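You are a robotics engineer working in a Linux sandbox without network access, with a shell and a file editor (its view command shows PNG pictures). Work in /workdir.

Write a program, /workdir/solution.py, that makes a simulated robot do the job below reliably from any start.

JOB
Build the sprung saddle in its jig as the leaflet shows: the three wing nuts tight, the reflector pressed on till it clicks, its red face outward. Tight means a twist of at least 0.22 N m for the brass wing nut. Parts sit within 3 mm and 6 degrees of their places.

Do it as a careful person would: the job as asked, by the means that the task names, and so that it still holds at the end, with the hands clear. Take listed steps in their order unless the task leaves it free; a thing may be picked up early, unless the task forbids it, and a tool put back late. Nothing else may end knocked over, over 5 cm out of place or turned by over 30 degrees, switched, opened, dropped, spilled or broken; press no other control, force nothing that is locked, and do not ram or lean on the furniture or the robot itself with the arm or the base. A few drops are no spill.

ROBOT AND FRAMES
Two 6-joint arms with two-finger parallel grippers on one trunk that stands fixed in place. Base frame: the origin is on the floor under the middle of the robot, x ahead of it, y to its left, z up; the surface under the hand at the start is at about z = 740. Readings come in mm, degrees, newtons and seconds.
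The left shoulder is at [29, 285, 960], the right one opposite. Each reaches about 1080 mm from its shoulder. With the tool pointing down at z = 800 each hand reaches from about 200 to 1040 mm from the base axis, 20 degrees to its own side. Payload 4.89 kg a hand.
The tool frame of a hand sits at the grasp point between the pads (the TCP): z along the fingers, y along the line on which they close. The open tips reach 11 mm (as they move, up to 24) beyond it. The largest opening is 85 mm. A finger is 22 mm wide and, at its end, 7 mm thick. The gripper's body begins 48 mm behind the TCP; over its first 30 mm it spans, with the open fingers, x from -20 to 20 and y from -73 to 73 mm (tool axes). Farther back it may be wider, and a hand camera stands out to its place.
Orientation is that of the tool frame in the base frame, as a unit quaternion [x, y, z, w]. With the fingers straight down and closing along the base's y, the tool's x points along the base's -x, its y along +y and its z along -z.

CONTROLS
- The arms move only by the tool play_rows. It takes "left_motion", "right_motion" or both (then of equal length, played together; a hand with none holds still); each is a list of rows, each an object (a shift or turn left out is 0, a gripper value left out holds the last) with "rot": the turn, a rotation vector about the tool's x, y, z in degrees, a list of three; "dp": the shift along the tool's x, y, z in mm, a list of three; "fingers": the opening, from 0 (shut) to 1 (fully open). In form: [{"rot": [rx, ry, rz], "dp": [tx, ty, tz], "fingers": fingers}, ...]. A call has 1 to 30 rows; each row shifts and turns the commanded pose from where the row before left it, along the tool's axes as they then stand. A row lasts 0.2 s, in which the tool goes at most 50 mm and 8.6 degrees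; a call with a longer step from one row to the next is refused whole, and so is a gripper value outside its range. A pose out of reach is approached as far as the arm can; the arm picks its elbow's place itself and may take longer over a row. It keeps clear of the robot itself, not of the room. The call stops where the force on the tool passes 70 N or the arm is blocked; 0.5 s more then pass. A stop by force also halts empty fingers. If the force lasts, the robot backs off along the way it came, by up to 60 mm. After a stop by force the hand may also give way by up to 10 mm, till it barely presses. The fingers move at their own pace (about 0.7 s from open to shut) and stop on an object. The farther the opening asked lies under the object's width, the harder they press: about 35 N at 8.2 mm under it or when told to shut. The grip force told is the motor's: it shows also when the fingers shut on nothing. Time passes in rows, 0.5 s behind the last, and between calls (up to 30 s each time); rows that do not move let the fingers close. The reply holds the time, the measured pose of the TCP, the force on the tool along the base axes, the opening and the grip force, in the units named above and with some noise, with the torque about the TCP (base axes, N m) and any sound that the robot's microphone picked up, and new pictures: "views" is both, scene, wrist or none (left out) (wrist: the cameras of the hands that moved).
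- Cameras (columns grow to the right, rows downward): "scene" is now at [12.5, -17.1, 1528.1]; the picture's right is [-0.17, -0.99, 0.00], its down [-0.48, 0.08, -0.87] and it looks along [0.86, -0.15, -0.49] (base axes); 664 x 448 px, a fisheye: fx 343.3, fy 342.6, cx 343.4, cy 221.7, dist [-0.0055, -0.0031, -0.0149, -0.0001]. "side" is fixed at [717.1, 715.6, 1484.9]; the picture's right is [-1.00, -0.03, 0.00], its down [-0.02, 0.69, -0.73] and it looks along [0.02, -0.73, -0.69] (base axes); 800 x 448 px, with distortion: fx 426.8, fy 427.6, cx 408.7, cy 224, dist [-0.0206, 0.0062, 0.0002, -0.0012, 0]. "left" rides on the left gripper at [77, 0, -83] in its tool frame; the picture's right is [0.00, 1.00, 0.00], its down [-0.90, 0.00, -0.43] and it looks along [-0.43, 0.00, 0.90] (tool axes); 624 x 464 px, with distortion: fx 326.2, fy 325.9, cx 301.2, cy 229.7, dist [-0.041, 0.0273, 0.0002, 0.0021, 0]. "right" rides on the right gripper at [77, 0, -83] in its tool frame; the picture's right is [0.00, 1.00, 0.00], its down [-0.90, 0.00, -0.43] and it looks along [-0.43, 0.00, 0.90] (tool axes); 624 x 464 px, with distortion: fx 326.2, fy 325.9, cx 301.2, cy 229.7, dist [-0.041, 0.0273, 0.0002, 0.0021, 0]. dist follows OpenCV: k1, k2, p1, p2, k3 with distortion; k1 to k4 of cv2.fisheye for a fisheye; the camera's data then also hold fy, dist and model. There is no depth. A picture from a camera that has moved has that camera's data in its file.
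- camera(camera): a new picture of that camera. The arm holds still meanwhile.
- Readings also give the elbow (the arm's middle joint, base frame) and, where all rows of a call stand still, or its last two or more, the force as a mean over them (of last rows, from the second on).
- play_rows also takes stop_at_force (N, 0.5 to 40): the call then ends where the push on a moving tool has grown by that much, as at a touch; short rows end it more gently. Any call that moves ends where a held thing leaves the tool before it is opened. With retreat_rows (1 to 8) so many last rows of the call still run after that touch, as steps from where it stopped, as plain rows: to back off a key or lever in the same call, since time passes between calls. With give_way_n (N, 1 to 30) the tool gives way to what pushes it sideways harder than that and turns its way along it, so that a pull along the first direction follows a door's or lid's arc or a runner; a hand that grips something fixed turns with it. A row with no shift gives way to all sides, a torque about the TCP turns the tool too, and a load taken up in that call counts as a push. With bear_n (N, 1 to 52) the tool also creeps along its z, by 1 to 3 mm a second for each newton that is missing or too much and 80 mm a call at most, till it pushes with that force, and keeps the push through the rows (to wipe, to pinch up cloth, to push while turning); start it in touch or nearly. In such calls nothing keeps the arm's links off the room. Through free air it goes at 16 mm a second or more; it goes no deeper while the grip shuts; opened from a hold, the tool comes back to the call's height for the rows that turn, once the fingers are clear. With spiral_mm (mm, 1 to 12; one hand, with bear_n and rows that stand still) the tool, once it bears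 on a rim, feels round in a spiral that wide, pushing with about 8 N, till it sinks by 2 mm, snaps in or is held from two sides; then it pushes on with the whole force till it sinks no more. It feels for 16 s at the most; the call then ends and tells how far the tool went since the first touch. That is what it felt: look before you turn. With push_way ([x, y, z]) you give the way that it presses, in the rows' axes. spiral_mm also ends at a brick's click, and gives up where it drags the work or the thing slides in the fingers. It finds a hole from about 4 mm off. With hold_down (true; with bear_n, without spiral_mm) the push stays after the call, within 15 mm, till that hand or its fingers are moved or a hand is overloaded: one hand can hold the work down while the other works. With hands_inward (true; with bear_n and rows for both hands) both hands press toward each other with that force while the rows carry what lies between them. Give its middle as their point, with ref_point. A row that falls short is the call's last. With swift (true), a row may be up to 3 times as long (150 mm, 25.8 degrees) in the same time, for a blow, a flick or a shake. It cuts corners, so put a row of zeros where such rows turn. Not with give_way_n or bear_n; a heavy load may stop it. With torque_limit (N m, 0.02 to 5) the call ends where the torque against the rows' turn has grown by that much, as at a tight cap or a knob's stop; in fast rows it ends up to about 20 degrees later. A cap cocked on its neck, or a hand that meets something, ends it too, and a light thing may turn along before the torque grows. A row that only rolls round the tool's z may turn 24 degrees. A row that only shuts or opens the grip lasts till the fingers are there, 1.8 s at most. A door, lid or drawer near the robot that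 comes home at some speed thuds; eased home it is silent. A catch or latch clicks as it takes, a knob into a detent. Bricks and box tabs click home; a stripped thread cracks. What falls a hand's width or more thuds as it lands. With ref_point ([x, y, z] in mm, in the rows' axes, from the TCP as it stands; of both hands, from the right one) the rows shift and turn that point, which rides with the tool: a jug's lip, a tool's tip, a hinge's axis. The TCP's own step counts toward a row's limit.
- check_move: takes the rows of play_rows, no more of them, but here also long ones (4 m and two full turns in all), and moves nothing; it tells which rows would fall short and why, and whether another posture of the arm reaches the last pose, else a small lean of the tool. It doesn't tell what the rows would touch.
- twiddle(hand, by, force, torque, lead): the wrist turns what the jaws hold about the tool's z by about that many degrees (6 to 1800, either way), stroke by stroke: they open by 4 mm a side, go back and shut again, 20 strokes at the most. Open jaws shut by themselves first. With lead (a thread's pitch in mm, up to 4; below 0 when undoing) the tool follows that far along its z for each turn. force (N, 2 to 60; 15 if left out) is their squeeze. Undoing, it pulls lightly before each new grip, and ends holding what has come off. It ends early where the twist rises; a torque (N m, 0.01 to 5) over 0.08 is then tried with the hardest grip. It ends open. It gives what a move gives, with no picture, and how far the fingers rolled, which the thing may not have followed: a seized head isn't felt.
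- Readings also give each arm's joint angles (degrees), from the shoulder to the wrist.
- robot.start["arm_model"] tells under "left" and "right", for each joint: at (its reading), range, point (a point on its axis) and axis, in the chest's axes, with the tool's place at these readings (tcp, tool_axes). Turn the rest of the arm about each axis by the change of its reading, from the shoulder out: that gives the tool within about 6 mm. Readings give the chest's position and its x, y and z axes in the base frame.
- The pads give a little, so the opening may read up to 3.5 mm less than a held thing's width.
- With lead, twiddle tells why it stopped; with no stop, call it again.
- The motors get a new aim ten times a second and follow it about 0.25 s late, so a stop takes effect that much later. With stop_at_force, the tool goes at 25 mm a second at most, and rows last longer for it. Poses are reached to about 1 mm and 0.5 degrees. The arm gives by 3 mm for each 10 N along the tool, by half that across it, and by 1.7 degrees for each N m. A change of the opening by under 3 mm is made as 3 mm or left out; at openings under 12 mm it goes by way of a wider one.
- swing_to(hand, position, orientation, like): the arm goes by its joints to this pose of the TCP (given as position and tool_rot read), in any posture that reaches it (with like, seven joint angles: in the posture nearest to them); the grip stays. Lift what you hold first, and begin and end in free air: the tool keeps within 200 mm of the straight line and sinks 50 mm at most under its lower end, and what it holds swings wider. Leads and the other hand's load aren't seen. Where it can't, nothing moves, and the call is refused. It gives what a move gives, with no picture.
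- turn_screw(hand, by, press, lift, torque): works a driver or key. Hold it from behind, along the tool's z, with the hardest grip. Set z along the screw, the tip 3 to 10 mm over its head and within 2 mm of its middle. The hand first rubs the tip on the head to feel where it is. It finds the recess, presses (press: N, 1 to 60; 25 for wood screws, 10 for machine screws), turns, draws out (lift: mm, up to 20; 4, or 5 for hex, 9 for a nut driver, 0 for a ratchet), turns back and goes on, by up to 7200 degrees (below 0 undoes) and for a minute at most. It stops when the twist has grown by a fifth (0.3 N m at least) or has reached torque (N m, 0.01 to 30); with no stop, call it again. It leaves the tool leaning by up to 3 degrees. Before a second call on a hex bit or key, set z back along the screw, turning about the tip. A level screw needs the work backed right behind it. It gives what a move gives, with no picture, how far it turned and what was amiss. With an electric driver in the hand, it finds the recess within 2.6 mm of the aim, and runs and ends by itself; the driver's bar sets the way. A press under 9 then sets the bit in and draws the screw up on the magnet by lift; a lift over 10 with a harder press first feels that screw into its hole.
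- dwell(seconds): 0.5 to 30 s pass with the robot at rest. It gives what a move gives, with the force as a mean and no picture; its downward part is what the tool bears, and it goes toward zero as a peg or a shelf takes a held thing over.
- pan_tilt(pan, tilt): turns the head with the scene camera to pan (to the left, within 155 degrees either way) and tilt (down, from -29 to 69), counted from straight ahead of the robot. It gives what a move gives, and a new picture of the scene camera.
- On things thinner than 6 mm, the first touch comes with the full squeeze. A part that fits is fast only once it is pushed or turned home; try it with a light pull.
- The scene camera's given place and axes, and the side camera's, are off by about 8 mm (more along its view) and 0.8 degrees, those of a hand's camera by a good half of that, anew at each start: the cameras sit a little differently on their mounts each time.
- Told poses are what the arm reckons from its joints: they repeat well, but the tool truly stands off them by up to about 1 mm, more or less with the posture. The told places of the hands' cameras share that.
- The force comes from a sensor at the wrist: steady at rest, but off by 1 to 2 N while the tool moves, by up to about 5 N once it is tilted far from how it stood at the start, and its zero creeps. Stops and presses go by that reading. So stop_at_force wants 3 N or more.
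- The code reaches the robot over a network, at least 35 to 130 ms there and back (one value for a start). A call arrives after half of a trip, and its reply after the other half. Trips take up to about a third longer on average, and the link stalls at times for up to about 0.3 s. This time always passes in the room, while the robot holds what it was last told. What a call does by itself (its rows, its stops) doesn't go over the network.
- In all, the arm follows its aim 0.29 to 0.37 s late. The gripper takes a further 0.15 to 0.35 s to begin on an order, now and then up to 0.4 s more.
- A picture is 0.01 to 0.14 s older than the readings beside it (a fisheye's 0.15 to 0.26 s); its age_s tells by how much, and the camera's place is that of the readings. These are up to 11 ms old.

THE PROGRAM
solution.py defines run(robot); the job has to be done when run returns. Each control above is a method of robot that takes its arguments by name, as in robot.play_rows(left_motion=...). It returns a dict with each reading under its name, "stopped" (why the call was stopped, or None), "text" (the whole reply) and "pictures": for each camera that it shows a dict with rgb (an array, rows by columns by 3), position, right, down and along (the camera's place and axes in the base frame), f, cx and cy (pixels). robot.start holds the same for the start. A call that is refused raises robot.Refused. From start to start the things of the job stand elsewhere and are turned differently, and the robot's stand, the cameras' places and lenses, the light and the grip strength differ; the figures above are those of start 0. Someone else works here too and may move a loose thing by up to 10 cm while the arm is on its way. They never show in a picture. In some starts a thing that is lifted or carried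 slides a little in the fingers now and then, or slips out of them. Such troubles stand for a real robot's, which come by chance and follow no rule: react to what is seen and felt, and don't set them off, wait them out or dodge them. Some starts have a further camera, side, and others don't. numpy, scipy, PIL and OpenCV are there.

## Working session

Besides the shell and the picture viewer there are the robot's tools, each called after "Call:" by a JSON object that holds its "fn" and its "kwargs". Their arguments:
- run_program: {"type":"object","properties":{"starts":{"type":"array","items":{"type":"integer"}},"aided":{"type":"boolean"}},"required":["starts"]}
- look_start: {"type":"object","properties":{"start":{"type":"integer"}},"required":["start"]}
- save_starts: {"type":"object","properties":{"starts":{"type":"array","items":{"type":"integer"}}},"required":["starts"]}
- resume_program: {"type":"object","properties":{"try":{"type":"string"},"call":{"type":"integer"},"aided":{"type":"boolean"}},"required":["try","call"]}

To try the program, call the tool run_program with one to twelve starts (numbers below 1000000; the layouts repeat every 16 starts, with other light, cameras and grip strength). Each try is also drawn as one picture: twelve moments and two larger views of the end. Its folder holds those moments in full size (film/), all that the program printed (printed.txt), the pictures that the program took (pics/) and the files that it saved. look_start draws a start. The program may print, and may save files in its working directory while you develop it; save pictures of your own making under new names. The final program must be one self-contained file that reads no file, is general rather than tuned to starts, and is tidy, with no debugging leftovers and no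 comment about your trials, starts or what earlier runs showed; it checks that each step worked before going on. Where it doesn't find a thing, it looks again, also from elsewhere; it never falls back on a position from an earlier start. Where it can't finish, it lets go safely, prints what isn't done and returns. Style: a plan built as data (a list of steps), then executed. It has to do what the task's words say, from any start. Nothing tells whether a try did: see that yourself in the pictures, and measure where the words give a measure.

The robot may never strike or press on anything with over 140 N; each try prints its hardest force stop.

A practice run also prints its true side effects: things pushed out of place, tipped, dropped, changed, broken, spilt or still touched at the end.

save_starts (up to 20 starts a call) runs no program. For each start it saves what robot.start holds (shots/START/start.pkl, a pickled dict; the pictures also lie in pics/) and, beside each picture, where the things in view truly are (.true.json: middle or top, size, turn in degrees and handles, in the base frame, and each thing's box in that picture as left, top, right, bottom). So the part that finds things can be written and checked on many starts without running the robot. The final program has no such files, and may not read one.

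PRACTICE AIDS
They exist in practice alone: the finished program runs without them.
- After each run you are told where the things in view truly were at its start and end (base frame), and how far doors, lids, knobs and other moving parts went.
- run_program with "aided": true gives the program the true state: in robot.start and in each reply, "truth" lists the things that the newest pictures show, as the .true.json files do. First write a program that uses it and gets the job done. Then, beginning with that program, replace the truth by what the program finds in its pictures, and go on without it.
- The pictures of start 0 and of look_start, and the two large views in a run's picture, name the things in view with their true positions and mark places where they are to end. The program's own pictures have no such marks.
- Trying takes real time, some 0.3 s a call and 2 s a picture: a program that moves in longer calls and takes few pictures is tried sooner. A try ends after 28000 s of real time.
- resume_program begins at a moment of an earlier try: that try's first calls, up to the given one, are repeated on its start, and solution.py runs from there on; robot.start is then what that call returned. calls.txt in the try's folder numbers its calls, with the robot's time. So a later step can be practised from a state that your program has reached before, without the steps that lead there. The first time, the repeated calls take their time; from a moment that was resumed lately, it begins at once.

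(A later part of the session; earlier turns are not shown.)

```bash
cd /workdir; cat dev/src/40_arm.py dev/src/50_bench.py
```

```text
# ---------------------------------------------------------------- arms

DOWN, WIDEST, STRETCH, ROLL = turn(Y, 180), 85.0, 810.0, 166.0


def row(step):
    return {"dp": step[:3, 3].tolist(), "rot": rotvec(step).tolist()}


def fingers(opening):
    return {**STILL, "fingers": float(min(1.0, opening / WIDEST))}


def rolls(degrees, pace, pitch=0.0):
    """Rows that roll the tool about its z, following a thread of this pitch."""
    count = int(abs(degrees) / pace) + 1
    return [row(turn(Z, degrees / count) @ shift(z=pitch * degrees / count / 360))] * count


STILL = row(np.eye(4))


def hand_pose(position, yaw=0.0, lean=0.0):
    """Fingers down with the camera on the robot's side, leaned away from the robot and then turned by yaw."""
    return shift(*position) @ turn(Z, yaw) @ turn(Y, -lean) @ DOWN


def hand_yaw(pose):
    return heading((align(pose[:3, 2], -Z) @ pose)[:3, 0] * -1)


def wrap(degrees, period=360.0):
    return (degrees + period / 2) % period - period / 2


class Trouble(Exception):
    """A step did not work."""


def raised(pose, by):
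    return shift(z=by) @ pose


def lean_of(pose):
    return angle(pose[:3, 2], -Z)


class Arm:
    def __init__(self, robot, name):
        self.robot, self.name, self.side = robot, name, 1 if name == "left" else -1
        start = robot.start
        self.base = np.array(start["chest position"]) + start["arm_model"][name]["point"][0]
        self.mount, self.offset, self.load, self.heard = NOMINAL_MOUNT, np.zeros(3), None, ""
        self.read(start)
        self.aim = self.pose

    def read(self, reply):
        self.reply, self.heard = reply, self.heard + str(reply.get("heard", ""))
        self.pose = shift(*self.offset + reply[self.name + "_position"])
        self.pose[:3, :3] = Rotation.from_quat(reply[self.name + "_tool_rot"]).as_matrix()
        if self.name in reply.get("pictures", {}):
            axes = np.transpose([reply["pictures"][self.name][key] for key in ("right", "down", "along")])
            self.pose[:3, :3] = Rotation.from_matrix(axes @ NOMINAL_MOUNT[:3, :3].T).as_matrix()
        self.width, self.squeeze = reply[self.name + "_width"], reply[self.name + "_grip_force"]
        self.force, self.torque = (np.array(reply[self.name + key]) for key in ("_wrist_force", "_ft_torque"))
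        return reply

    def joints(self, pose):
        """For a tool pose: where the wrist's last joint, its middle one and the forearm's end are."""
        wrist = pose[:3, 3] - 242 * pose[:3, 2]
        bearing = np.arctan2(wrist[1] - self.base[1], wrist[0] - self.base[0])
        bearing += self.side * np.arcsin(133 / max(134, apart(wrist, self.base)))
        across, (x, y, z) = np.array([-np.sin(bearing), np.cos(bearing), 0]), pose[:3, 2]
        middle = wrist - 100 * unit(np.array([-z * across[1], z * across[0], x * across[1] - y * across[0]]))
        return np.array([wrist, middle, middle + self.side * 133 * across])

    def underside(self, pose):
        """For a tool pose: how low the housings of these joints reach, with a little to spare."""
        return self.joints(pose) - np.outer((62, 62, 94), Z)

    def posture(self, pose):
        """For a tool pose: how far the arm is stretched (817 mm at most), and the last joint's angle."""
        wrist, middle, forearm = self.joints(pose)
        return np.linalg.norm(forearm - self.base), heading([pose[:3, 0] @ (middle - wrist), pose[:3, 1] @ (wrist - middle)])

    def strain(self, pose):
        """What it costs to take this pose; infinite where the arm cannot."""
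        stretch, roll = self.posture(pose)
        if not 350 < stretch < STRETCH or abs(roll) > ROLL:
            return np.inf
        return 0.2 * max(0, stretch - 785) + 0.02 * abs(roll)

    def drawn_in(self, pose):
        """The pose, or where it is too far, the like of it nearer to the shoulder."""
        while self.posture(pose)[0] > STRETCH + 2:
            pose = shift(*3 * unit(self.base - pose[:3, 3])[:2]) @ pose
        return pose

    def between(self, start, goal, shares):
        """Poses on the straight way from start to goal, rolling the way that the last joint can."""
        tilt = rotvec(align(start[:3, 2], goal[:3, 2]))
        roll = rotvec(inverse(turn(tilt) @ start) @ goal)[2]
        roll += 360 * round((self.posture(goal)[1] - self.posture(start)[1] - roll) / 360)
        poses = [turn(tilt, s) @ start @ turn(Z, roll * s) for s in shares]
        for pose, s in zip(poses, shares):
            pose[:3, 3] = start[:3, 3] + s * (goal[:3, 3] - start[:3, 3])
        return poses

    def rows(self, goals, pace):
        """Rows through the poses, with a pause at each corner."""
        rows, at = [], self.aim
        for goal in goals:
            eighths = self.between(at, goal, np.linspace(0, 1, 9))
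            swing = 8 * rotvec(inverse(eighths[0]) @ eighths[1])
            count = int(max(np.linalg.norm(goal[:3, 3] - at[:3, 3]) / pace, np.linalg.norm(swing) / 8.3)) + 1
            rows += [STILL] * bool(rows)
            for pose in self.between(at, goal, np.arange(1, count + 1) / count):
                rows.append(row(inverse(at) @ pose))
                at = pose
        return rows

    def play(self, rows, **options):
        """Plays rows and keeps track of the commanded pose, from which the next rows will count.
        Tells whether a touch or a twist that was asked for ended them."""
        for first in range(0, len(rows), 30):
            chunk, last = rows[first:first + 30], first + 30 >= len(rows)
            asked = {key: value for key, value in options.items() if last or key != "views"}
            try:
                stopped = self.read(self.robot.play_rows(**{self.name + "_motion": chunk}, **asked))["stopped"]
            except self.robot.Refused as refusal:
                raise Trouble(f"a move was refused: {refusal}") from None
            for step in chunk:
                self.aim = self.aim @ nudge([*step["dp"], *step["rot"]])
            fell_short = np.linalg.norm((self.pose - self.aim)[:3, 3]) > 5 + 0.4 * np.linalg.norm(self.force)
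            if stopped or fell_short or "views" in asked or "bear_n" in asked:
                self.aim = self.pose
            if self.load and not self.load.follow(self):
                raise Trouble(f"the {self.load.thing.kind} left the {self.name} hand")
            if stopped and not {"stop_at_force", "torque_limit"} & set(options):
                raise Trouble(f"the {self.name} hand was stopped: {stopped}")
            if stopped:
                return True
        return False

    def go(self, *goals, opening=None, look=False):
        """Moves through the poses; with look, comes to rest and returns the camera's view."""
        rows = self.rows(goals, 24 if self.load else 48) + [STILL] * (2 if look else 0)
        if opening is not None:
            rows[0] = {**fingers(opening), **rows[0]}
        self.play(rows, **({"views": "wrist"} if look else {}))
        if goals and np.linalg.norm((self.pose - goals[-1])[:3, 3]) > 8:
            raise Trouble(f"the {self.name} hand did not get where it was sent")
        return View(self, self.reply["pictures"][self.name]) if look else None

    def feel(self, goal, force=4.0, pace=4.0):
        """Moves slowly toward the pose and stops at a touch; returns how far short of it the hand ends."""
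        touched = self.play(self.rows([goal], pace), stop_at_force=force)
        return np.linalg.norm((self.pose - goal)[:3, 3]) if touched else 0.0

    def set_fingers(self, opening):
        self.play([fingers(opening)])


# ---------------------------------------------------------------- what lies on the bench

KIT = {"buffer": 4, "seat": 2, "spacer": 1, "spring": 2, "cup": 2, "frame": 1, "nut": 3, "post": 1, "collar": 1,
       "reflector": 1}
ROUND = {"buffer", "seat", "spacer", "spring", "cup", "post", "collar"}
ENDS_ALIKE = {"buffer", "spacer", "spring", "post", "collar"}
UPRIGHT, LYING, UPSIDE_DOWN = np.eye(4), turn(Y, 90), turn(Y, 180)
RESTS = {  # how a part may lie, and after what turn about the vertical it looks the same
    **{kind: [(UPRIGHT, 0), (LYING, 180)] for kind in ENDS_ALIKE},
    "seat": [(UPRIGHT, 0), (UPSIDE_DOWN, 0)],
    "cup": [(UPRIGHT, 0), (UPSIDE_DOWN, 0)],
    "frame": [(UPRIGHT, 360)],
    "nut": [(UPRIGHT, 180), (turn(X, 125), 360)] + [(turn(X, 91) @ turn(Z, roll), 360) for roll in (-19, 19)],
    "reflector": [(UPRIGHT, 360), (LYING, 180), (turn(Y, -90), 180), (turn(X, 90), 360)],
}
TOPPLES = {"seat": 75, "cup": 60, "buffer": 45, "collar": 45, "nut": 35, "spring": 10}  # lands upright from this tilt
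CORNER, CELL, CELLS = np.array([300.0, -800.0]), 2.0, (450, 800)
MAP = CORNER + CELL * (lattice(*map(np.arange, CELLS)) + 0.5)


def cells(points):
    return tuple(np.clip(((points[..., i] - CORNER[i]) / CELL).astype(int), 0, CELLS[i] - 1) for i in (0, 1))


def leanings(*tilts):
    return [turn(carry(turn(Z, way), X), tilt) for way in range(0, 360, 30) for tilt in tilts]


def edge_worth(solid):
    """The square mm of colour that a mm of edge is worth as evidence; among a spring's coils edges are cheap."""
    return 2.0 if solid.main_paint == COIL else 6.0


def stamp(heights, solid, pose):
    points = carry(pose, solid.points)
    np.maximum.at(heights, cells(points), points[:, 2])


class Thing:
    def __init__(self, kind, pose):
        self.kind, self.solid, self.pose, self.balked = kind, SOLIDS[kind], pose, []
        self.gain = self.colour = self.share = self.exposure = self.moves = 0

    @property
    def middle(self):
        return carry(self.pose, self.solid.middle)

    @property
    def spot(self):
        return self.pose[:3, 3] if self.kind == "frame" else self.middle

    @property
    def likely(self):
        least_share, least_colour = 0.18 if self.kind == "spring" else 0.24, -0.08 - 2 * max(0, self.share - 0.45)
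        return self.share > least_share and self.colour > least_colour and self.gain > 60

    @property
    def plain(self):
        return self.gain > (110 if self.kind == "cup" else 280)  # a steel cup is as grey as the table

    def overlaps(self, solid, pose):
        (small, at), (large, place) = sorted([(self.solid, self.pose), (solid, pose)], key=lambda pair: pair[0].radius)
        skin = large.points[large.points[:, 2] > SHELL_FLOOR + 1] if large is SHELL else large.points
        return np.mean(cKDTree(skin).query(carry(inverse(place) @ at, small.core), distance_upper_bound=3)[0] < 3) > 0.2


def from_above(views, read, heights, cover=()):
    """For each cell of the map: the mean of read(view) over the views that show the cell at this height."""
    coarse = np.c_[MAP, heights.ravel()].reshape(*CELLS, 3)[::2, ::2].reshape(-1, 3)
    total, count = 0.0, 0.0
    for view in views:
        near = 1e5 * view.shows(coarse, cover) / np.sum((coarse - view.eye) ** 2, 1)
        total = total + near[:, None] ** 2 * sample(read(view), view.project(coarse)).reshape(len(coarse), -1)
        count = count + near[:, None] ** 2
    mean = np.float32(total / (count + 1e-3)).reshape(CELLS[0] // 2, CELLS[1] // 2, -1)
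    return cv2.resize(mean, CELLS[::-1])


def find_red(views, table):
    """The shell is the largest red patch: returns roughly its origin, and the way to its thin end, the nose."""
    def redness(view):
        return np.float32(view.rgb[..., 0] > 2.0 * view.rgb[..., 1] + 10)
    red = np.uint8(from_above(views, redness, np.full(CELLS, table + 15)) > 0.5)
    red = cv2.morphologyEx(cv2.morphologyEx(red, cv2.MORPH_CLOSE, disc(4)), cv2.MORPH_OPEN, disc(10))
    labels = cv2.connectedComponents(red)[1].ravel()
    if not labels.any():
        return None, None
    patch = MAP[labels == np.bincount(labels)[1:].argmax() + 1]
    middle = patch.mean(0)
    way = np.linalg.svd(patch - middle, full_matrices=False)[2][0]
    way *= np.sign(np.mean(((patch - middle) @ way) ** 3))
    return middle + 17 * way, way


def find_shell(views, table):
    """The shell's pose, if the views show it."""
    origin, way = find_red(views, table)
    if origin is None:
        return None
    offsets, best = lattice(*[np.arange(-20, 21, 2)] * 2, np.arange(-12, 13, 3)), []
    for yaw in heading(way) + np.arange(-12, 13, 1.5):
        pose = shift(*origin, table + BOARD_THICK) @ turn(Z, yaw)
        votes = sum(view.echo(*view.contour(SHELL, pose, 80)[:2], offsets) for view in views)
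        best.append((votes.max(), shift(*offsets[votes.argmax()]) @ pose))
    pose, share = fit(SHELL, max(best, key=lambda b: b[0])[1], views, (5, 5, 5, 0.1, 0.1, 2), (6, 4, 3, 2, 1.5))
    return pose if share > 0.25 else None


class Bench:
    """The jig, what is built on the shell, the loose things, and maps of how high all this stands."""

    def __init__(self, shell, views):
        self.shell, self.built, self.things, self.doubted = shell, [], [], []
        self.jig = fit(JIG, shell, views, (3, 3, 0.3, 0.05, 0.05, 1), (5, 3, 2, 1.5), [(SHELL, shell)])[0]
        self.table, self.holder = self.jig[2, 3] - BOARD_THICK, carry(self.jig, np.r_[HOLDER, 0])
        x, y, _ = carry(inverse(self.jig), np.c_[MAP, np.full(len(MAP), self.table)]).T.reshape(3, *CELLS)
        self.brink = polygon_distance(BOARD, np.c_[x.ravel(), y.ravel()]).reshape(CELLS)
        self.rim = polygon_distance(TRAY, np.c_[x.ravel(), y.ravel()]).reshape(CELLS)
        self.floor = np.float32(self.table + BOARD_THICK * (self.brink < 0) + SHELL_FLOOR * (self.rim < 0))
        leaflet = (np.abs(x + 5) < 232) * np.clip((-160 - y) * 2.2, 0, 280)
        gaudy = np.uint8((from_above(views, self.paints, self.floor + 10)[..., -1] > 110) & (self.brink > 12))
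        cloths = cv2.morphologyEx(cv2.morphologyEx(gaudy, cv2.MORPH_OPEN, disc(3)), cv2.MORPH_CLOSE, disc(3))
        cloths = gaudy & cv2.dilate(cv2.morphologyEx(cloths, cv2.MORPH_OPEN, disc(15)), disc(10))
        self.clutter = np.maximum(leaflet, 50.0 * cv2.morphologyEx(cloths, cv2.MORPH_CLOSE, disc(10)))
        self.zone = (self.clutter == 0) & (self.brink < 260) & (MAP[:, 0].reshape(CELLS) < 1140)
        self.ledges = np.where(np.abs(self.rim + 1) < 2, np.float32(self.jig[2, 3] + RIM_TOP), self.floor)
        self.fixtures = np.maximum(self.ledges, np.float32(self.table + self.clutter))
        stamp(self.fixtures, JIG, self.jig)

    def paints(self, view):
        if view.paints is None:
            view.paints = read_paints(view, self.jig)
        return view.paints

    def assembly(self):
        return [(SHELL, self.shell)] + [(SOLIDS[kind], self.shell @ place) for kind, place in self.built]

    def solids(self, without=None):
        return self.assembly() + [(thing.solid, thing.pose) for thing in self.things if thing is not without]

    def missing(self):
        return Counter(KIT) - Counter([kind for kind, _ in self.built] + [thing.kind for thing in self.things])

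    def rested(self, solid, pose, offsets=np.zeros((1, 3)), perched=False):
        """The level offsets, each with the rise or fall that brings the solid to rest on what is under it."""
        points = carry(pose, solid.edges[solid.sharp, 0])
        points = points[thin(len(points), 250)] + offsets[:, None]
        ground = self.ledges if perched else self.floor
        return np.c_[offsets[:, :2], (ground[cells(points)] - points[..., 2]).max(1)]

    def settle(self, thing, most):
        """Lays a thing flat that is tilted by at most so many degrees; tells whether it did."""
        up = thing.pose[2, :3]
        flat = unit(up * [1, 1, 0]) if thing.kind in ROUND and abs(up[2]) < 0.3 else np.eye(3)[np.abs(up).argmax()]
        flat = thing.pose[:3, :3] @ flat * np.sign(flat @ up)
        if angle(flat, Z) > most or thing.kind == "nut" and up[2] < 0.5:
            return False
        thing.pose = about(thing.middle, align(flat, Z)) @ thing.pose
        rise = self.rested(thing.solid, thing.pose)[0]
        thing.pose = shift(*rise * (-1 - most / 4 < rise[2] < max(6, 1 + most / 4))) @ thing.pose
        return True

    def drop(self, thing):
        """Brings a thing that is let go of just over the ground to how it will likely lie."""
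        if angle(thing.pose[:3, 2], Z) < TOPPLES.get(thing.kind, 0) + 5:
            thing.pose = about(thing.middle, align(thing.pose[:3, 2], Z)) @ thing.pose
        self.settle(thing, 30)
        thing.pose = shift(*self.rested(thing.solid, thing.pose)[0]) @ thing.pose

    def attitudes(self, kind, spot):
        """The ways that a part may lie here: flat, tipped over the board's edge, or leaning in its holder."""
        if kind == "post" and apart(spot, self.holder) < 15:
            return [UPRIGHT, *leanings(5, 10)]
        step = 6 if kind == "frame" else 12 if kind in ("spring", "post", "spacer") else 20
        poses = [turn(Z, yaw) @ rest for rest, period in RESTS[kind] for yaw in range(0, max(period, 1), step)]
        if -5 < self.brink[cells(spot)] < SOLIDS[kind].radius and kind != "frame":
            outward = unit(np.array([self.brink[cells(spot + 4 * d)] - self.brink[cells(spot - 4 * d)] for d in (X, Y, Z)]))
            poses += [turn(np.cross(Z, outward), tilt) @ pose for pose in poses for tilt in (15, 30)]
        return poses

    def tint(self, solid, pose, views, offsets, cover, most):
        """For each offset of the solid: the colours' evidence, in square mm and as a mean. Its paints count for it
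        within its outline, and against it just outside."""
        inside, outside, area = np.zeros(len(offsets)), np.zeros(len(offsets)), 1e-6
        for view in views:
            eye, skin, paints = carry(inverse(pose), view.eye), solid.skin, self.paints(view)
            facing = np.einsum("ni,ni->n", unit(eye - skin[:, 0]), skin[:, 1])
            front = np.flatnonzero(facing > 0.15)
            keep = front[thin(len(front), most)]
            weight = 4 * len(front) / len(keep)
            keep = keep[view.sees(solid, pose, skin[keep, 0], cover)]
            weight = weight * facing[keep] * (0.7 + 0.3 * skin[keep, 1] @ pose[2, :3])
            u, v = view.shifted(carry(pose, skin[keep, 0]), offsets)
            inside += (paints[v, u, solid.paint[keep]] / 170 - 1) @ weight
            area += weight.sum()
            halo = solid.halo(eye, 3.5)
            u, v = view.shifted(carry(pose, halo[view.sees(solid, pose, halo, cover)]), offsets)
            outside += np.maximum(paints[v, u, solid.main_paint] / 170 - 1, 0).sum(1) * solid.radius
        return (inside - outside) / len(views), inside / area

    def votes(self, solid, pose, views, offsets, cover):
        """For each offset of the solid: the evidence from colours and edges."""
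        contours = [(view, *view.contour(solid, pose, 90, cover)) for view in views]
        edges = sum(length * (view.echo(points, ways, offsets) - 0.15 * len(points)) for view, points, ways, _, length in contours)
        return self.tint(solid, pose, views, offsets, cover, 90)[0] + edge_worth(solid) * edges / len(views)

    def judge(self, thing, views, cover, slack):
        """Lays the thing on the pictures' edges and tells how well they bear it out."""
        thing.pose, thing.share = fit(thing.solid, thing.pose, views, slack, cover=cover)
        if thing.kind == "post":  # chrome shows faint edges, while any long edge passes for a post out of its holder
            thing.share += 0.12 if apart(thing.pose[:3, 3], self.holder) < 5 else -0.08
        gain, colour = self.tint(thing.solid, thing.pose, views, np.zeros((1, 3)), cover, 400)
        length = np.mean([len(c[0]) * c[3] for c in (view.contour(thing.solid, thing.pose, 200, cover) for view in views)])
        thing.gain = gain[0] + 2 * edge_worth(thing.solid) * length * (thing.share - 0.27)
        bulk = carry(thing.pose, thing.solid.points[thin(len(thing.solid.points), 60)])
        thing.colour, thing.exposure = colour[0], sum(view.shows(bulk, cover).mean() for view in views)
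        return thing

    def best_pose(self, kind, poses, views, cover):
        """The thing that the views bear out best when a part is set down in these poses and pushed about."""
        solid, tries = SOLIDS[kind], []
        level = lattice(*[np.linspace(-1, 1, 15) * max(12, solid.radius / 5)] * 2, [0])
        for pose in poses:
            pose = shift(*self.rested(solid, pose)[0]) @ pose
            offsets = np.unique(np.r_[self.rested(solid, pose, level), self.rested(solid, pose, level, True)], axis=0)
            gain = self.votes(solid, pose, views[:3], offsets, cover)
            tries.append((gain.max(), shift(*offsets[gain.argmax()]) @ pose))
        tries = [self.judge(Thing(kind, pose), views, cover, (3, 3, 0.7, 4, 4, 8))
                 for _, pose in [tries[0], *sorted(tries[1:], key=lambda t: -t[0])[:3]]]
        return max(tries, key=lambda thing: thing.gain)

    def identify(self, kind, spot, views, cover):
        """The pose in which a part of this kind best explains what the views show near the spot."""
        solid, spot = SOLIDS[kind], np.array([*spot[:2], self.floor[cells(spot)]])
        cover = [(other, place) for other, place in cover if apart(place[:3, 3], spot) < other.radius + solid.radius + 120]
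        around = spot + lattice([-8, 8], [-8, 8], [8])
        views = sorted((view for view in views if view.shows(around, cover).any()), key=lambda v: np.linalg.norm(v.eye - spot))[:4]
        if not views:
            return Thing(kind, shift(*spot))
        centred = shift(*-solid.middle * (kind != "frame"))
        flat = self.best_pose(kind, [shift(*spot) @ attitude @ centred for attitude in self.attitudes(kind, spot)], views, cover)
        if flat.share > 0.5 or flat.gain < -20 * solid.radius or flat.colour < -0.4:
            return flat
        poses = [about(flat.middle, lean) @ flat.pose for lean in leanings(10, 30, 50, *[90] * (kind in ("seat", "cup")))]
        if kind in ("buffer", "collar") and abs(flat.pose[2, 2]) < 0.7:
            poses += [shift(*flat.middle) @ lean @ centred for lean in leanings(30, 50)]
        leaning = self.best_pose(kind, poses, views, cover)
        self.judge(leaning, views, cover, (3, 3, 2, 8, 8, 8))
        return leaning if leaning.share > max(0.45, flat.share + 0.1) and leaning.gain > flat.gain else flat

    def spots(self, kind, above, count):
        """Where the map shows most of this kind's paints."""
        solid = SOLIDS[kind]
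        paints = np.unique(solid.paint[solid.paint != ANY]) if kind != "post" else [ANY]
        strength = np.float32(np.maximum(above[..., paints].max(2) / 170 - 0.6, 0) * above[..., -2] / 255)
        return self.peaks(strength, min(solid.radius, 35), count)

    def peaks(self, strength, size, count):
        strength = blur(strength * self.zone, size / 2.5 / CELL)
        peaks = np.flatnonzero((strength == cv2.dilate(strength, disc(6))) & (strength > 0.03))
        return MAP[peaks[np.argsort(-strength.ravel()[peaks])[:count]]]

    def bores(self, views):
        """Where the post may stand on end: its chrome mirrors what is around, but its bore shows dark."""
        black = from_above(views, self.paints, self.floor + SOLIDS["post"].high[2])[..., BLACK]
        return self.peaks(np.maximum(black / 170 - 0.6, 0) * (self.rim > 25), 10, 3)

    def search(self, views, faint=False):
        """Adds to the things those of the missing ones that the views show, the clearest first."""
        above, wanted, found = from_above(views, self.paints, self.floor + 8, self.assembly()), self.missing(), {}
        for spare, least in ((2, 0.45), (5, 0.35), (8, 0.0)):
            cover, taken = self.solids(), np.zeros(CELLS, np.float32)
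            for solid, pose in cover:
                if pose[2, 3] < self.shell[2, 3] + 50:
                    stamp(taken, solid, pose)
            above[cv2.dilate(taken, disc(2)) > self.floor + 1.5] = 0
            for kind in +wanted:
                spots = self.spots(kind, above, wanted[kind] + spare)
                if kind == "post":
                    spots = [self.holder] if spare == 2 else [*self.bores(views), *spots]
                for spot in spots:
                    if (kind, *spot) not in found:
                        found[(kind, *spot)] = self.identify(kind, spot, views, cover)
            for thing in sorted(found.values(), key=lambda thing: -thing.gain):
                if wanted[thing.kind] and thing.likely and thing.share > least and (faint or thing.plain) and thing.exposure > 0.7:
                    doubts = sum(other.kind == thing.kind and apart(other.middle, thing.middle) < 12 for other in self.doubted)
                    if doubts < 2 and not any(thing.overlaps(*other) for other in self.solids()):
                        self.things.append(thing)
                        wanted[thing.kind] -= 1
```

```bash
cd /workdir; cat dev/src/55_plans.py dev/src/58_steps.py
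```

```text
# ---------------------------------------------------------------- room for the hand

def box_points(xs, ys, zs, spacing):
    points = lattice(*(np.linspace(a, b, int(np.ceil((b - a) / spacing)) + 1) for a, b in (xs, ys, zs)))
    return points[np.any((points == points.min(0)) | (points == points.max(0)), 1)]


@lru_cache(None)
def hand_points(opening):
    """Points on the fingers, and on the rest of the hand."""
    tip, y = tip_reach(opening), opening / 2
    finger = np.r_[box_points((-11, 11), (y, y + 7), (tip - 38, tip - 2), 3.8), box_points((-9, 9), (y, y + 7), (tip, tip), 3.8),
                   box_points((-7.5, 7.5), (y + 7, y + 13), (tip - 42, tip - 7), 5)]
    half = np.r_[box_points((-14, 14), (y, y + 30), (-55, tip - 43), 10), box_points((-20, 20), (0, 73), (-80, -48), 10),
                 box_points((-14, 14), (y + 30, y + 31 + (42.5 - y) / 2), (-55, tip - 58), 10)]
    back = np.r_[box_points((36, 95), (-22, 22), (-125, -80), 10), box_points((-57, -42), (-16, 16), (-120, -82), 11),
                 box_points((-38, 38), (-38, 38), (-190, -82), 13)]
    return np.r_[finger, finger * [1, -1, 1]], np.r_[half, half * [1, -1, 1], back]


class Relief:
    """How high all things stand, widened by several margins."""

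    def __init__(self, bench, without=None, saddle=True):
        heights = bench.fixtures.copy()
        for solid, pose in bench.solids(without)[0 if saddle else len(bench.assembly()):]:
            stamp(heights, solid, pose)
        self.tight, self.loose, self.roomy = (cv2.dilate(heights, disc(radius)) for radius in (1, 3, 7))
        self.wide = cv2.dilate(heights, np.ones((55, 55)))

    @staticmethod
    def sunk(heights, pose, points):
        points = carry(pose, points)
        return (heights[cells(points)] - points[:, 2]).max()

    def rise(self, arm, pose, opening):
        """How far the hand has to be raised from this pose to touch nothing."""
        tips, body = hand_points(round(opening))
        return max(self.sunk(self.tight, pose, tips) + 1.5, self.sunk(self.loose, pose, body) + 4,
                   self.sunk(self.wide, UPRIGHT, arm.underside(pose)))

    def spare(self, arm, pose, width, room):
        """How far above this pose the hand has to stay to hold a thing and to let it go."""
        return max(0, self.rise(arm, pose, width), self.rise(arm, pose, width + room))

    def crowding(self, pose, opening):
        """What it costs that the hand comes near to things."""
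        tips, body = hand_points(round(opening))
        return sum(np.clip(self.sunk(heights, pose, points) + gap, 0, 6)
                   for heights, points, gap in ((self.loose, tips, 0), (self.roomy, body, 10)))

    def route(self, arm, goal, opening):
        """Poses that lead up, across just over all that stands in the way, and down to the goal."""
        points = np.concatenate([p for width in (arm.width, opening) for p in hand_points(round(width))])
        if arm.load:
            points = np.r_[points, carry(arm.load.held, arm.load.thing.solid.points)]
        way = arm.between(arm.aim, goal, np.linspace(0, 1, 12 + int(apart(arm.aim[:3, 3], goal[:3, 3]) / 15)))
        rises = [max(self.sunk(self.roomy, pose, points), self.sunk(self.wide, UPRIGHT, arm.underside(pose))) + 14
                 for pose in way]
        if max(rises) <= 0:
            return [goal]
        top, legs = max(pose[2, 3] + rise for pose, rise in zip(way, rises)), []
        for end in (arm.aim, goal):
            high = raised(end, max(0, top - end[2, 3]))
            near = arm.drawn_in(high)
            legs.append([] if top <= end[2, 3] else [high] if near is high else [raised(end, min(50, top - end[2, 3])), near])
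        return legs[0] + legs[1][::-1] + [goal]


# ---------------------------------------------------------------- grips, and where they lead

# How a part can be gripped: the turns of the closing line about the part's z; the width there; the heights of what
# the pads bear on; the heights to aim at; up to what lean of the hand the part can be fitted from this grip; the
# opening to ask for (rubber is only pinched); how far sideways the pads' contacts lie and spread; by how much the
# width may turn out otherwise; and the frame in the part that all this refers to.
Grip = namedtuple("Grip", "spins width band anchors most_lean asked skew breadth slack frame",
                  defaults=(42, 0, 0, 0, 5, UPRIGHT))
ALL_ROUND = range(0, 360, 15)
GRIPS = {
    "buffer": [Grip(ALL_ROUND, 23.9, (1, 9), (5,), asked=19.0)],
    "seat": [Grip(ALL_ROUND, 40.0, (1, 8), (4.5,), asked=34.0)],
    "spacer": [Grip(ALL_ROUND, 17.8, (0, 54), (42, 27))],
    "spring": [Grip(ALL_ROUND, 33.4, (0, 47), (33, 24), 37)],
    "cup": [Grip(ALL_ROUND, 37.9, (4.4, 11.2), (8,))],
    "frame": [Grip(ALL_ROUND, 29.0, (4, 34), (20,))],
    "nut": [Grip((0, 180), 18.8, (1, 12), (10,), 22), Grip((90, 270), 38.0, (11, 21), (16,), -1, breadth=1.5),
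            Grip((70, 110, 250, 290), 37.0, (11, 21), (16,), -1, skew=6.3, breadth=1.5)],
    "post": [Grip(ALL_ROUND, 21.9, (0, 104), (88, 52))],
    "collar": [Grip(ALL_ROUND, 33.9, (1, 13), (7,))],
    "reflector": [Grip((90, 270), 16.0, (3, 28), (20, 15), 32, breadth=8), Grip((0, 180), 43.0, (1, 29), (15,), -1, breadth=5)],
}
HOVER, DETOUR, FIRST_TWIST = 55.0, 40.0, 110.0

Pick = namedtuple("Pick", "cost arm grip hand opening way")  # way: the poses that lead to the grip
Put = namedtuple("Put", "cost hand spare spin")
Move = namedtuple("Move", "cost pick load put")


class Load:
    """A thing in a hand; held is its pose in the tool frame."""

    def __init__(self, thing, grip, held):
        self.thing, self.grip, self.held = thing, grip, held

    def follow(self, arm):
        """Tells whether the fingers still hold the thing. A nut that they squeeze askew across its wings
        rolls, rising off the ground, till they bear on its hub."""
        hub = GRIPS["nut"][0]
        if self.thing.kind == "nut" and self.grip.breadth and abs(arm.width - hub.width) < 3:
            rolled = min((self.held @ turn(Z, roll) for roll in range(-70, 71, 5)), key=lambda held: abs(abs(held[1, 0]) - 0.3))
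            self.grip, self.held = hub, shift(*7 * arm.pose[2, :3] * (1, 0, 1)) @ rolled
        return abs(arm.width - self.grip.width) < self.grip.slack and arm.squeeze > 1


def plain_pose(thing):
    """Of the poses in which the thing looks the same, the most upright; a round one gets a level y axis."""
    pose = thing.pose
    if thing.kind in ENDS_ALIKE and pose[2, 2] < 0:
        pose = pose @ about(thing.solid.middle, UPSIDE_DOWN)
    if thing.kind in ROUND:
        pose = pose @ turn(Z, heading(pose[2, :2]) if abs(pose[2, 2]) < 0.997 else -heading(pose[:3, 0]))
    return pose


def bearing_length(grip, place):
    """How much of what the pads can bear on they cover, in mm; place is the grip's frame in the tool frame."""
    contacts = lattice((-grip.skew, grip.skew), (-grip.breadth, 0, grip.breadth), np.arange(*grip.band) + 0.5)
    contacts = carry(place, np.c_[contacts[:, 0] + contacts[:, 1], 0 * contacts[:, 0], contacts[:, 2]])
    depth = tip_reach(grip.width) - contacts[:, 2]
    covered = np.clip(np.min([11.5 - np.abs(contacts[:, 0]), depth + 0.5, 37 - depth], 0) / 3, 0, 1)
    return covered.reshape(2, -1).sum(1).min() / 3


def rough_grips(thing):
    """Yields level grips on a thing as it lies, across where it is narrower than nearby; it may turn in them."""
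    frames = [turn(Z, heading(thing.pose[:3, 2]) + yaw) for yaw in range(0, 180, 15)]
    clouds = [carry(inverse(frame) @ thing.pose, thing.solid.points) for frame in frames]
    widths = np.ptp(clouds, axis=1)[:, 1]
    for frame, cloud, width, nearby in zip(frames, clouds, widths, np.minimum(np.roll(widths, 1), np.roll(widths, -1))):
        low, high = cloud.min(0), cloud.max(0)
        if width < min(nearby + 2.5, WIDEST - 20):
            yield Grip((0, 180), width, np.array([-1, 1]) * (high - low)[2] / 4, (0,), -1, slack=width - 2.5,
                       frame=inverse(thing.pose) @ frame @ shift(*(low + high) / 2))


def picks(arms, thing, grips, around, beside, approach):
    """Yields ways to grip the thing, each after the least that it and all later ones can cost.
    approach(arm, hand, grip, opening) gives the way to a grip, if there is one."""
    options = []
    poses, upright = [thing.pose], thing.pose[2, 2] > 0.5
    if thing.kind in ENDS_ALIKE and not upright:
        poses.append(thing.pose @ about(thing.solid.middle, UPSIDE_DOWN))
    leans = [*range(-180, 180, 10), *(-25, -15, -5, 5, 15, 25) * (thing.kind == "nut")]
    for pose, grip in product(poses, [grip for grip in grips if not grip.skew or abs(thing.pose[2, 2]) < 0.3]):
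        for spin, lean in product(grip.spins, leans):
            frame = pose @ grip.frame @ turn(Z, spin)
            hand = frame @ shift(z=grip.anchors[0]) @ turn(Y, -lean) @ DOWN @ shift(z=8 - tip_reach(grip.width))
            if hand[2, 2] < -0.5 and abs(hand[2, 1]) < 0.45:
                tilt = 0.3 * lean_of(hand) + 30 * abs(hand[2, 1]) + 0.5 * (grip.slack - 5)
                tilt += sum(40 for old in thing.balked if abs(old[:3, 1] @ hand[:3, 1]) > 0.85 and old[:3, 2] @ hand[:3, 2] > 0.9)
                options += [(tilt + arm.strain(hand) + arm.strain(raised(hand, HOVER)) + 0.01 * angle(hand[:3, 0], arm.aim[:3, 0]),
                             arm, grip, pose, frame, hand) for arm in arms]
    for least, arm, grip, pose, frame, plain in sorted(options, key=lambda option: option[0]):
        if least == np.inf:
            return
        up, best = unit(Z - plain[2, 1] * plain[:3, 1]), None
        for graze, anchor, side, gap in product((0, 1.5), grip.anchors, (0, 4, -4, 8, -8), (18, 10)):
            cost = least + 4 * graze + 0.4 * abs(side) + 0.5 * (18 - gap) + 3 * (anchor != grip.anchors[0])
            hand = shift(*frame[:3, 2] * (anchor - grip.anchors[0])) @ plain @ shift(x=side)
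            if best and cost >= best.cost or thing.kind == "nut" and grip.most_lean > 0 and abs(side) > 4:
                continue
            rise = max(0, max(around.rise(arm, hand, grip.width + gap), beside.rise(arm, hand, grip.width)) - graze)
            hand = shift(*up * rise / up[2]) @ hand
            bearing = bearing_length(grip, inverse(hand) @ frame)
            if bearing > 2.5 and beside.rise(arm, hand, grip.width + gap) < 0.5 + graze:
                cost += 60 / min(bearing, 12) - 5 + beside.crowding(hand, grip.width + gap)
                cost += 0.2 * apart(carry(hand, tip_reach(grip.width) * Z - 8 * Z), thing.middle) * (thing.kind != "frame")
                way = (not best or cost < best.cost) and approach(arm, hand, grip, grip.width + gap)
                if way:
                    best = Pick(cost, arm, grip, hand, grip.width + gap, way)
        if best:
            yield least, best, Load(thing, grip, inverse(best.hand) @ pose)


def plain_picks(arms, bench, thing):
    """The grips that the hand comes straight down to."""
    top = carry(thing.pose, thing.solid.points)[:, 2].max()
    return picks(arms, thing, GRIPS[thing.kind], Relief(bench), Relief(bench, thing),
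                 lambda arm, hand, *_: [raised(hand, max(HOVER, top + 50 - hand[2, 3]))])


def tight_picks(arms, bench, thing):
    """The grips on a thing that fell in among the saddle's parts, for which the hand goes in along its fingers."""
    saddle = cKDTree(np.concatenate([carry(pose, solid.points) for solid, pose in bench.assembly()]))
    relief, beside = Relief(bench, thing), Relief(bench, thing, saddle=False)
    core = carry(thing.pose, thing.solid.core)

    def near(pose, points, gap):
        return saddle.query(carry(pose, points), distance_upper_bound=gap)[0].min() < gap

    def approach(arm, hand, grip, opening):
        tips, body = map(np.concatenate, zip(hand_points(round(opening)), hand_points(round(grip.width))))
        load = carry(inverse(hand), core)
        for lifted in (raised(hand, lift) for lift in (3, 14) if not near(hand, body, 5)):
            for back in range(0, 200, 7):
                pose = lifted @ shift(z=-back)
                if (near(pose, body, 5) or near(pose, tips, 2.5) or near(pose, load, 1.5) or arm.strain(pose) == np.inf
                        or max(beside.rise(arm, pose, opening), beside.sunk(beside.tight, pose, load)) > 0):
                    break
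                if back > 50 and max(relief.rise(arm, pose, opening), relief.sunk(relief.loose, pose, load)) < -15:
                    return [pose, lifted]
        return None
    return picks(arms, thing, [*GRIPS[thing.kind], *rough_grips(thing)], Relief(bench, saddle=False), beside, approach)


def viewing_pose(hand):
    """From a pose over the stud, one from which the camera sees the stud past the part."""
    back = np.clip(25 + np.degrees(np.arcsin(hand[2, 0])), 0, 40)
    return shift(*-back * unit(hand[:2, 0]), 25) @ hand


def fitting(arm, load, step, shell, relief):
    """The best way for this hand to bring its load to the step's place, if there is one."""
    goal, back, best = shell @ step.place, inverse(load.held), None
    lean = lean_of(goal @ back)
    if lean > load.grip.most_lean:
        return None
    depth = step.entry - step.place[2, 3]
    for spin in ALL_ROUND if step.kind in ROUND or step.kind == "nut" else [0]:
        hand = goal @ turn(Z, spin) @ back
        poses = [hand, raised(hand, depth + 4), viewing_pose(raised(hand, max(depth, STUD_TOP - step.place[2, 3])))]
        if step.kind == "nut":
            poses = poses[1:] + [raised(goal @ turn(Z, spin - share * FIRST_TWIST) @ back, depth) for share in (0.5, 1)]
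            if arm.posture(poses[-1])[1] < arm.posture(hand)[1]:
                continue
        cost = 0.3 * lean + sum(map(arm.strain, poses))
        if cost < (best.cost if best else np.inf):
            spare = relief.spare(arm, hand, load.grip.width, 10)
            cost += 0.1 * spare + relief.crowding(raised(hand, spare), load.grip.width + 10)
            if spare <= step.fall and (not best or cost < best.cost):
                best = Put(cost, hand, spare, spin)
    return best


def free_spot(bench, relief, solid):
    """A bare place on the table that both hands reach well."""
    room = cv2.distanceTransform(np.uint8((relief.tight < bench.table + 3) & bench.zone), cv2.DIST_L2, 5).ravel() * CELL
    worth = np.minimum(room, solid.radius + 70) - 0.15 * np.linalg.norm(MAP - (620, bench.shell[1, 3] / 2), axis=1)
    return np.r_[MAP[worth.argmax()], bench.table]


def setting(arm, load, bench, relief, spot):
    """The best way for this hand to set its load down on the spot, upright if it can."""
    thing, best = load.thing, None
    for lean in sorted(range(-60, 61, 5), key=abs):
        attitude = hand_pose((0, 0, 0), 0, lean)
        tilt = angle((attitude @ load.held)[:3, 2], Z)
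        least = 0.3 * (abs(lean) + tilt) + (tilt > TOPPLES.get(thing.kind, 0) + 3) * (60 + 2 * abs(wrap(tilt, 90)))
        if best and least >= best.cost:
            continue
        attitude = shift(*spot - carry(attitude @ load.held, thing.solid.middle)) @ attitude
        attitude = shift(*bench.rested(thing.solid, attitude @ load.held)[0]) @ attitude
        for yaw in ALL_ROUND:
            hand = about(spot, turn(Z, yaw)) @ attitude
            cost = least + arm.strain(hand) + arm.strain(raised(hand, HOVER))
            if cost < (best.cost if best else np.inf):
                spare = max(0, relief.spare(arm, hand, load.grip.width, 14) - 1)
                cost += 3 * spare + 80 * (spare > 4) + relief.crowding(raised(hand, spare), load.grip.width + 14)
                if not best or cost < best.cost:
                    best = Put(cost, hand, spare, yaw)
    return best


def plan_move(arms, bench, thing, step):
    """How to grip the thing and put it on the step's place; with no put, it first goes to a free spot."""
    thing.pose = plain_pose(thing)
    beside, best = Relief(bench, thing), Move(np.inf, None, None, None)
    spot, detour = free_spot(bench, beside, thing.solid), DETOUR * (1 + thing.moves)
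    for source in (plain_picks, tight_picks):
        for least, pick, load in source(arms, bench, thing) if not best.pick else []:
            if least >= best.cost:
                break
            put = pick.cost < best.cost and fitting(pick.arm, load, step, bench.shell, beside)
            if put and pick.cost + put.cost < best.cost:
                best = Move(pick.cost + put.cost, pick, load, put)
            put = pick.cost + detour < best.cost and setting(pick.arm, load, bench, beside, spot)
            if put and pick.cost + put.cost + detour < best.cost:
                best = Move(pick.cost + put.cost + detour, pick, load, None)
    return best


# ---------------------------------------------------------------- the plan

# place: where the part ends, in the shell's frame; entry: the height at which its foot meets what guides it;
# fall: how far it may slide down by itself; host: what it has to be lined up with; finish: how it is made fast.
Step = namedtuple("Step", "name kind place entry fall host finish")


def on_stud(kind, stud, height, entry=STUD_TOP, fall=35, finish="release"):
    return Step(f"{kind} on the {stud} stud", kind, shift(*STUDS[stud], height), entry, fall, "shell", finish)


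REAR = ("rear right", "rear left")
PLAN = [
    on_stud("buffer", "nose", SHELL_FLOOR),
    *[on_stud("seat", stud, SHELL_FLOOR) for stud in REAR],
    on_stud("spacer", "nose", 13.0),
    *[on_stud("spring", stud, 11.6, entry=16.2, fall=0) for stud in REAR],
    *[on_stud("cup", stud, 54.7, fall=15) for stud in REAR],
    Step("frame on the studs", "frame", shift(z=67.0), STUD_TOP, 5, "shell", "release"),
    *[on_stud("buffer", stud, 70.0, fall=10) for stud in STUDS],
    *[on_stud("nut", stud, 80.0, fall=8, finish="screw") for stud in STUDS],
    Step("post in the socket", "post", shift(z=70.0), 101.0, 10, "frame", "release"),
    Step("collar on the socket", "collar", shift(z=101.0), 174.8, 35, "post", "release"),
    Step("reflector on the tab", "reflector", shift(TAB_X, 0, 70.4), 67.0 + TAB_TOP, 0, "frame", "click"),
]
```

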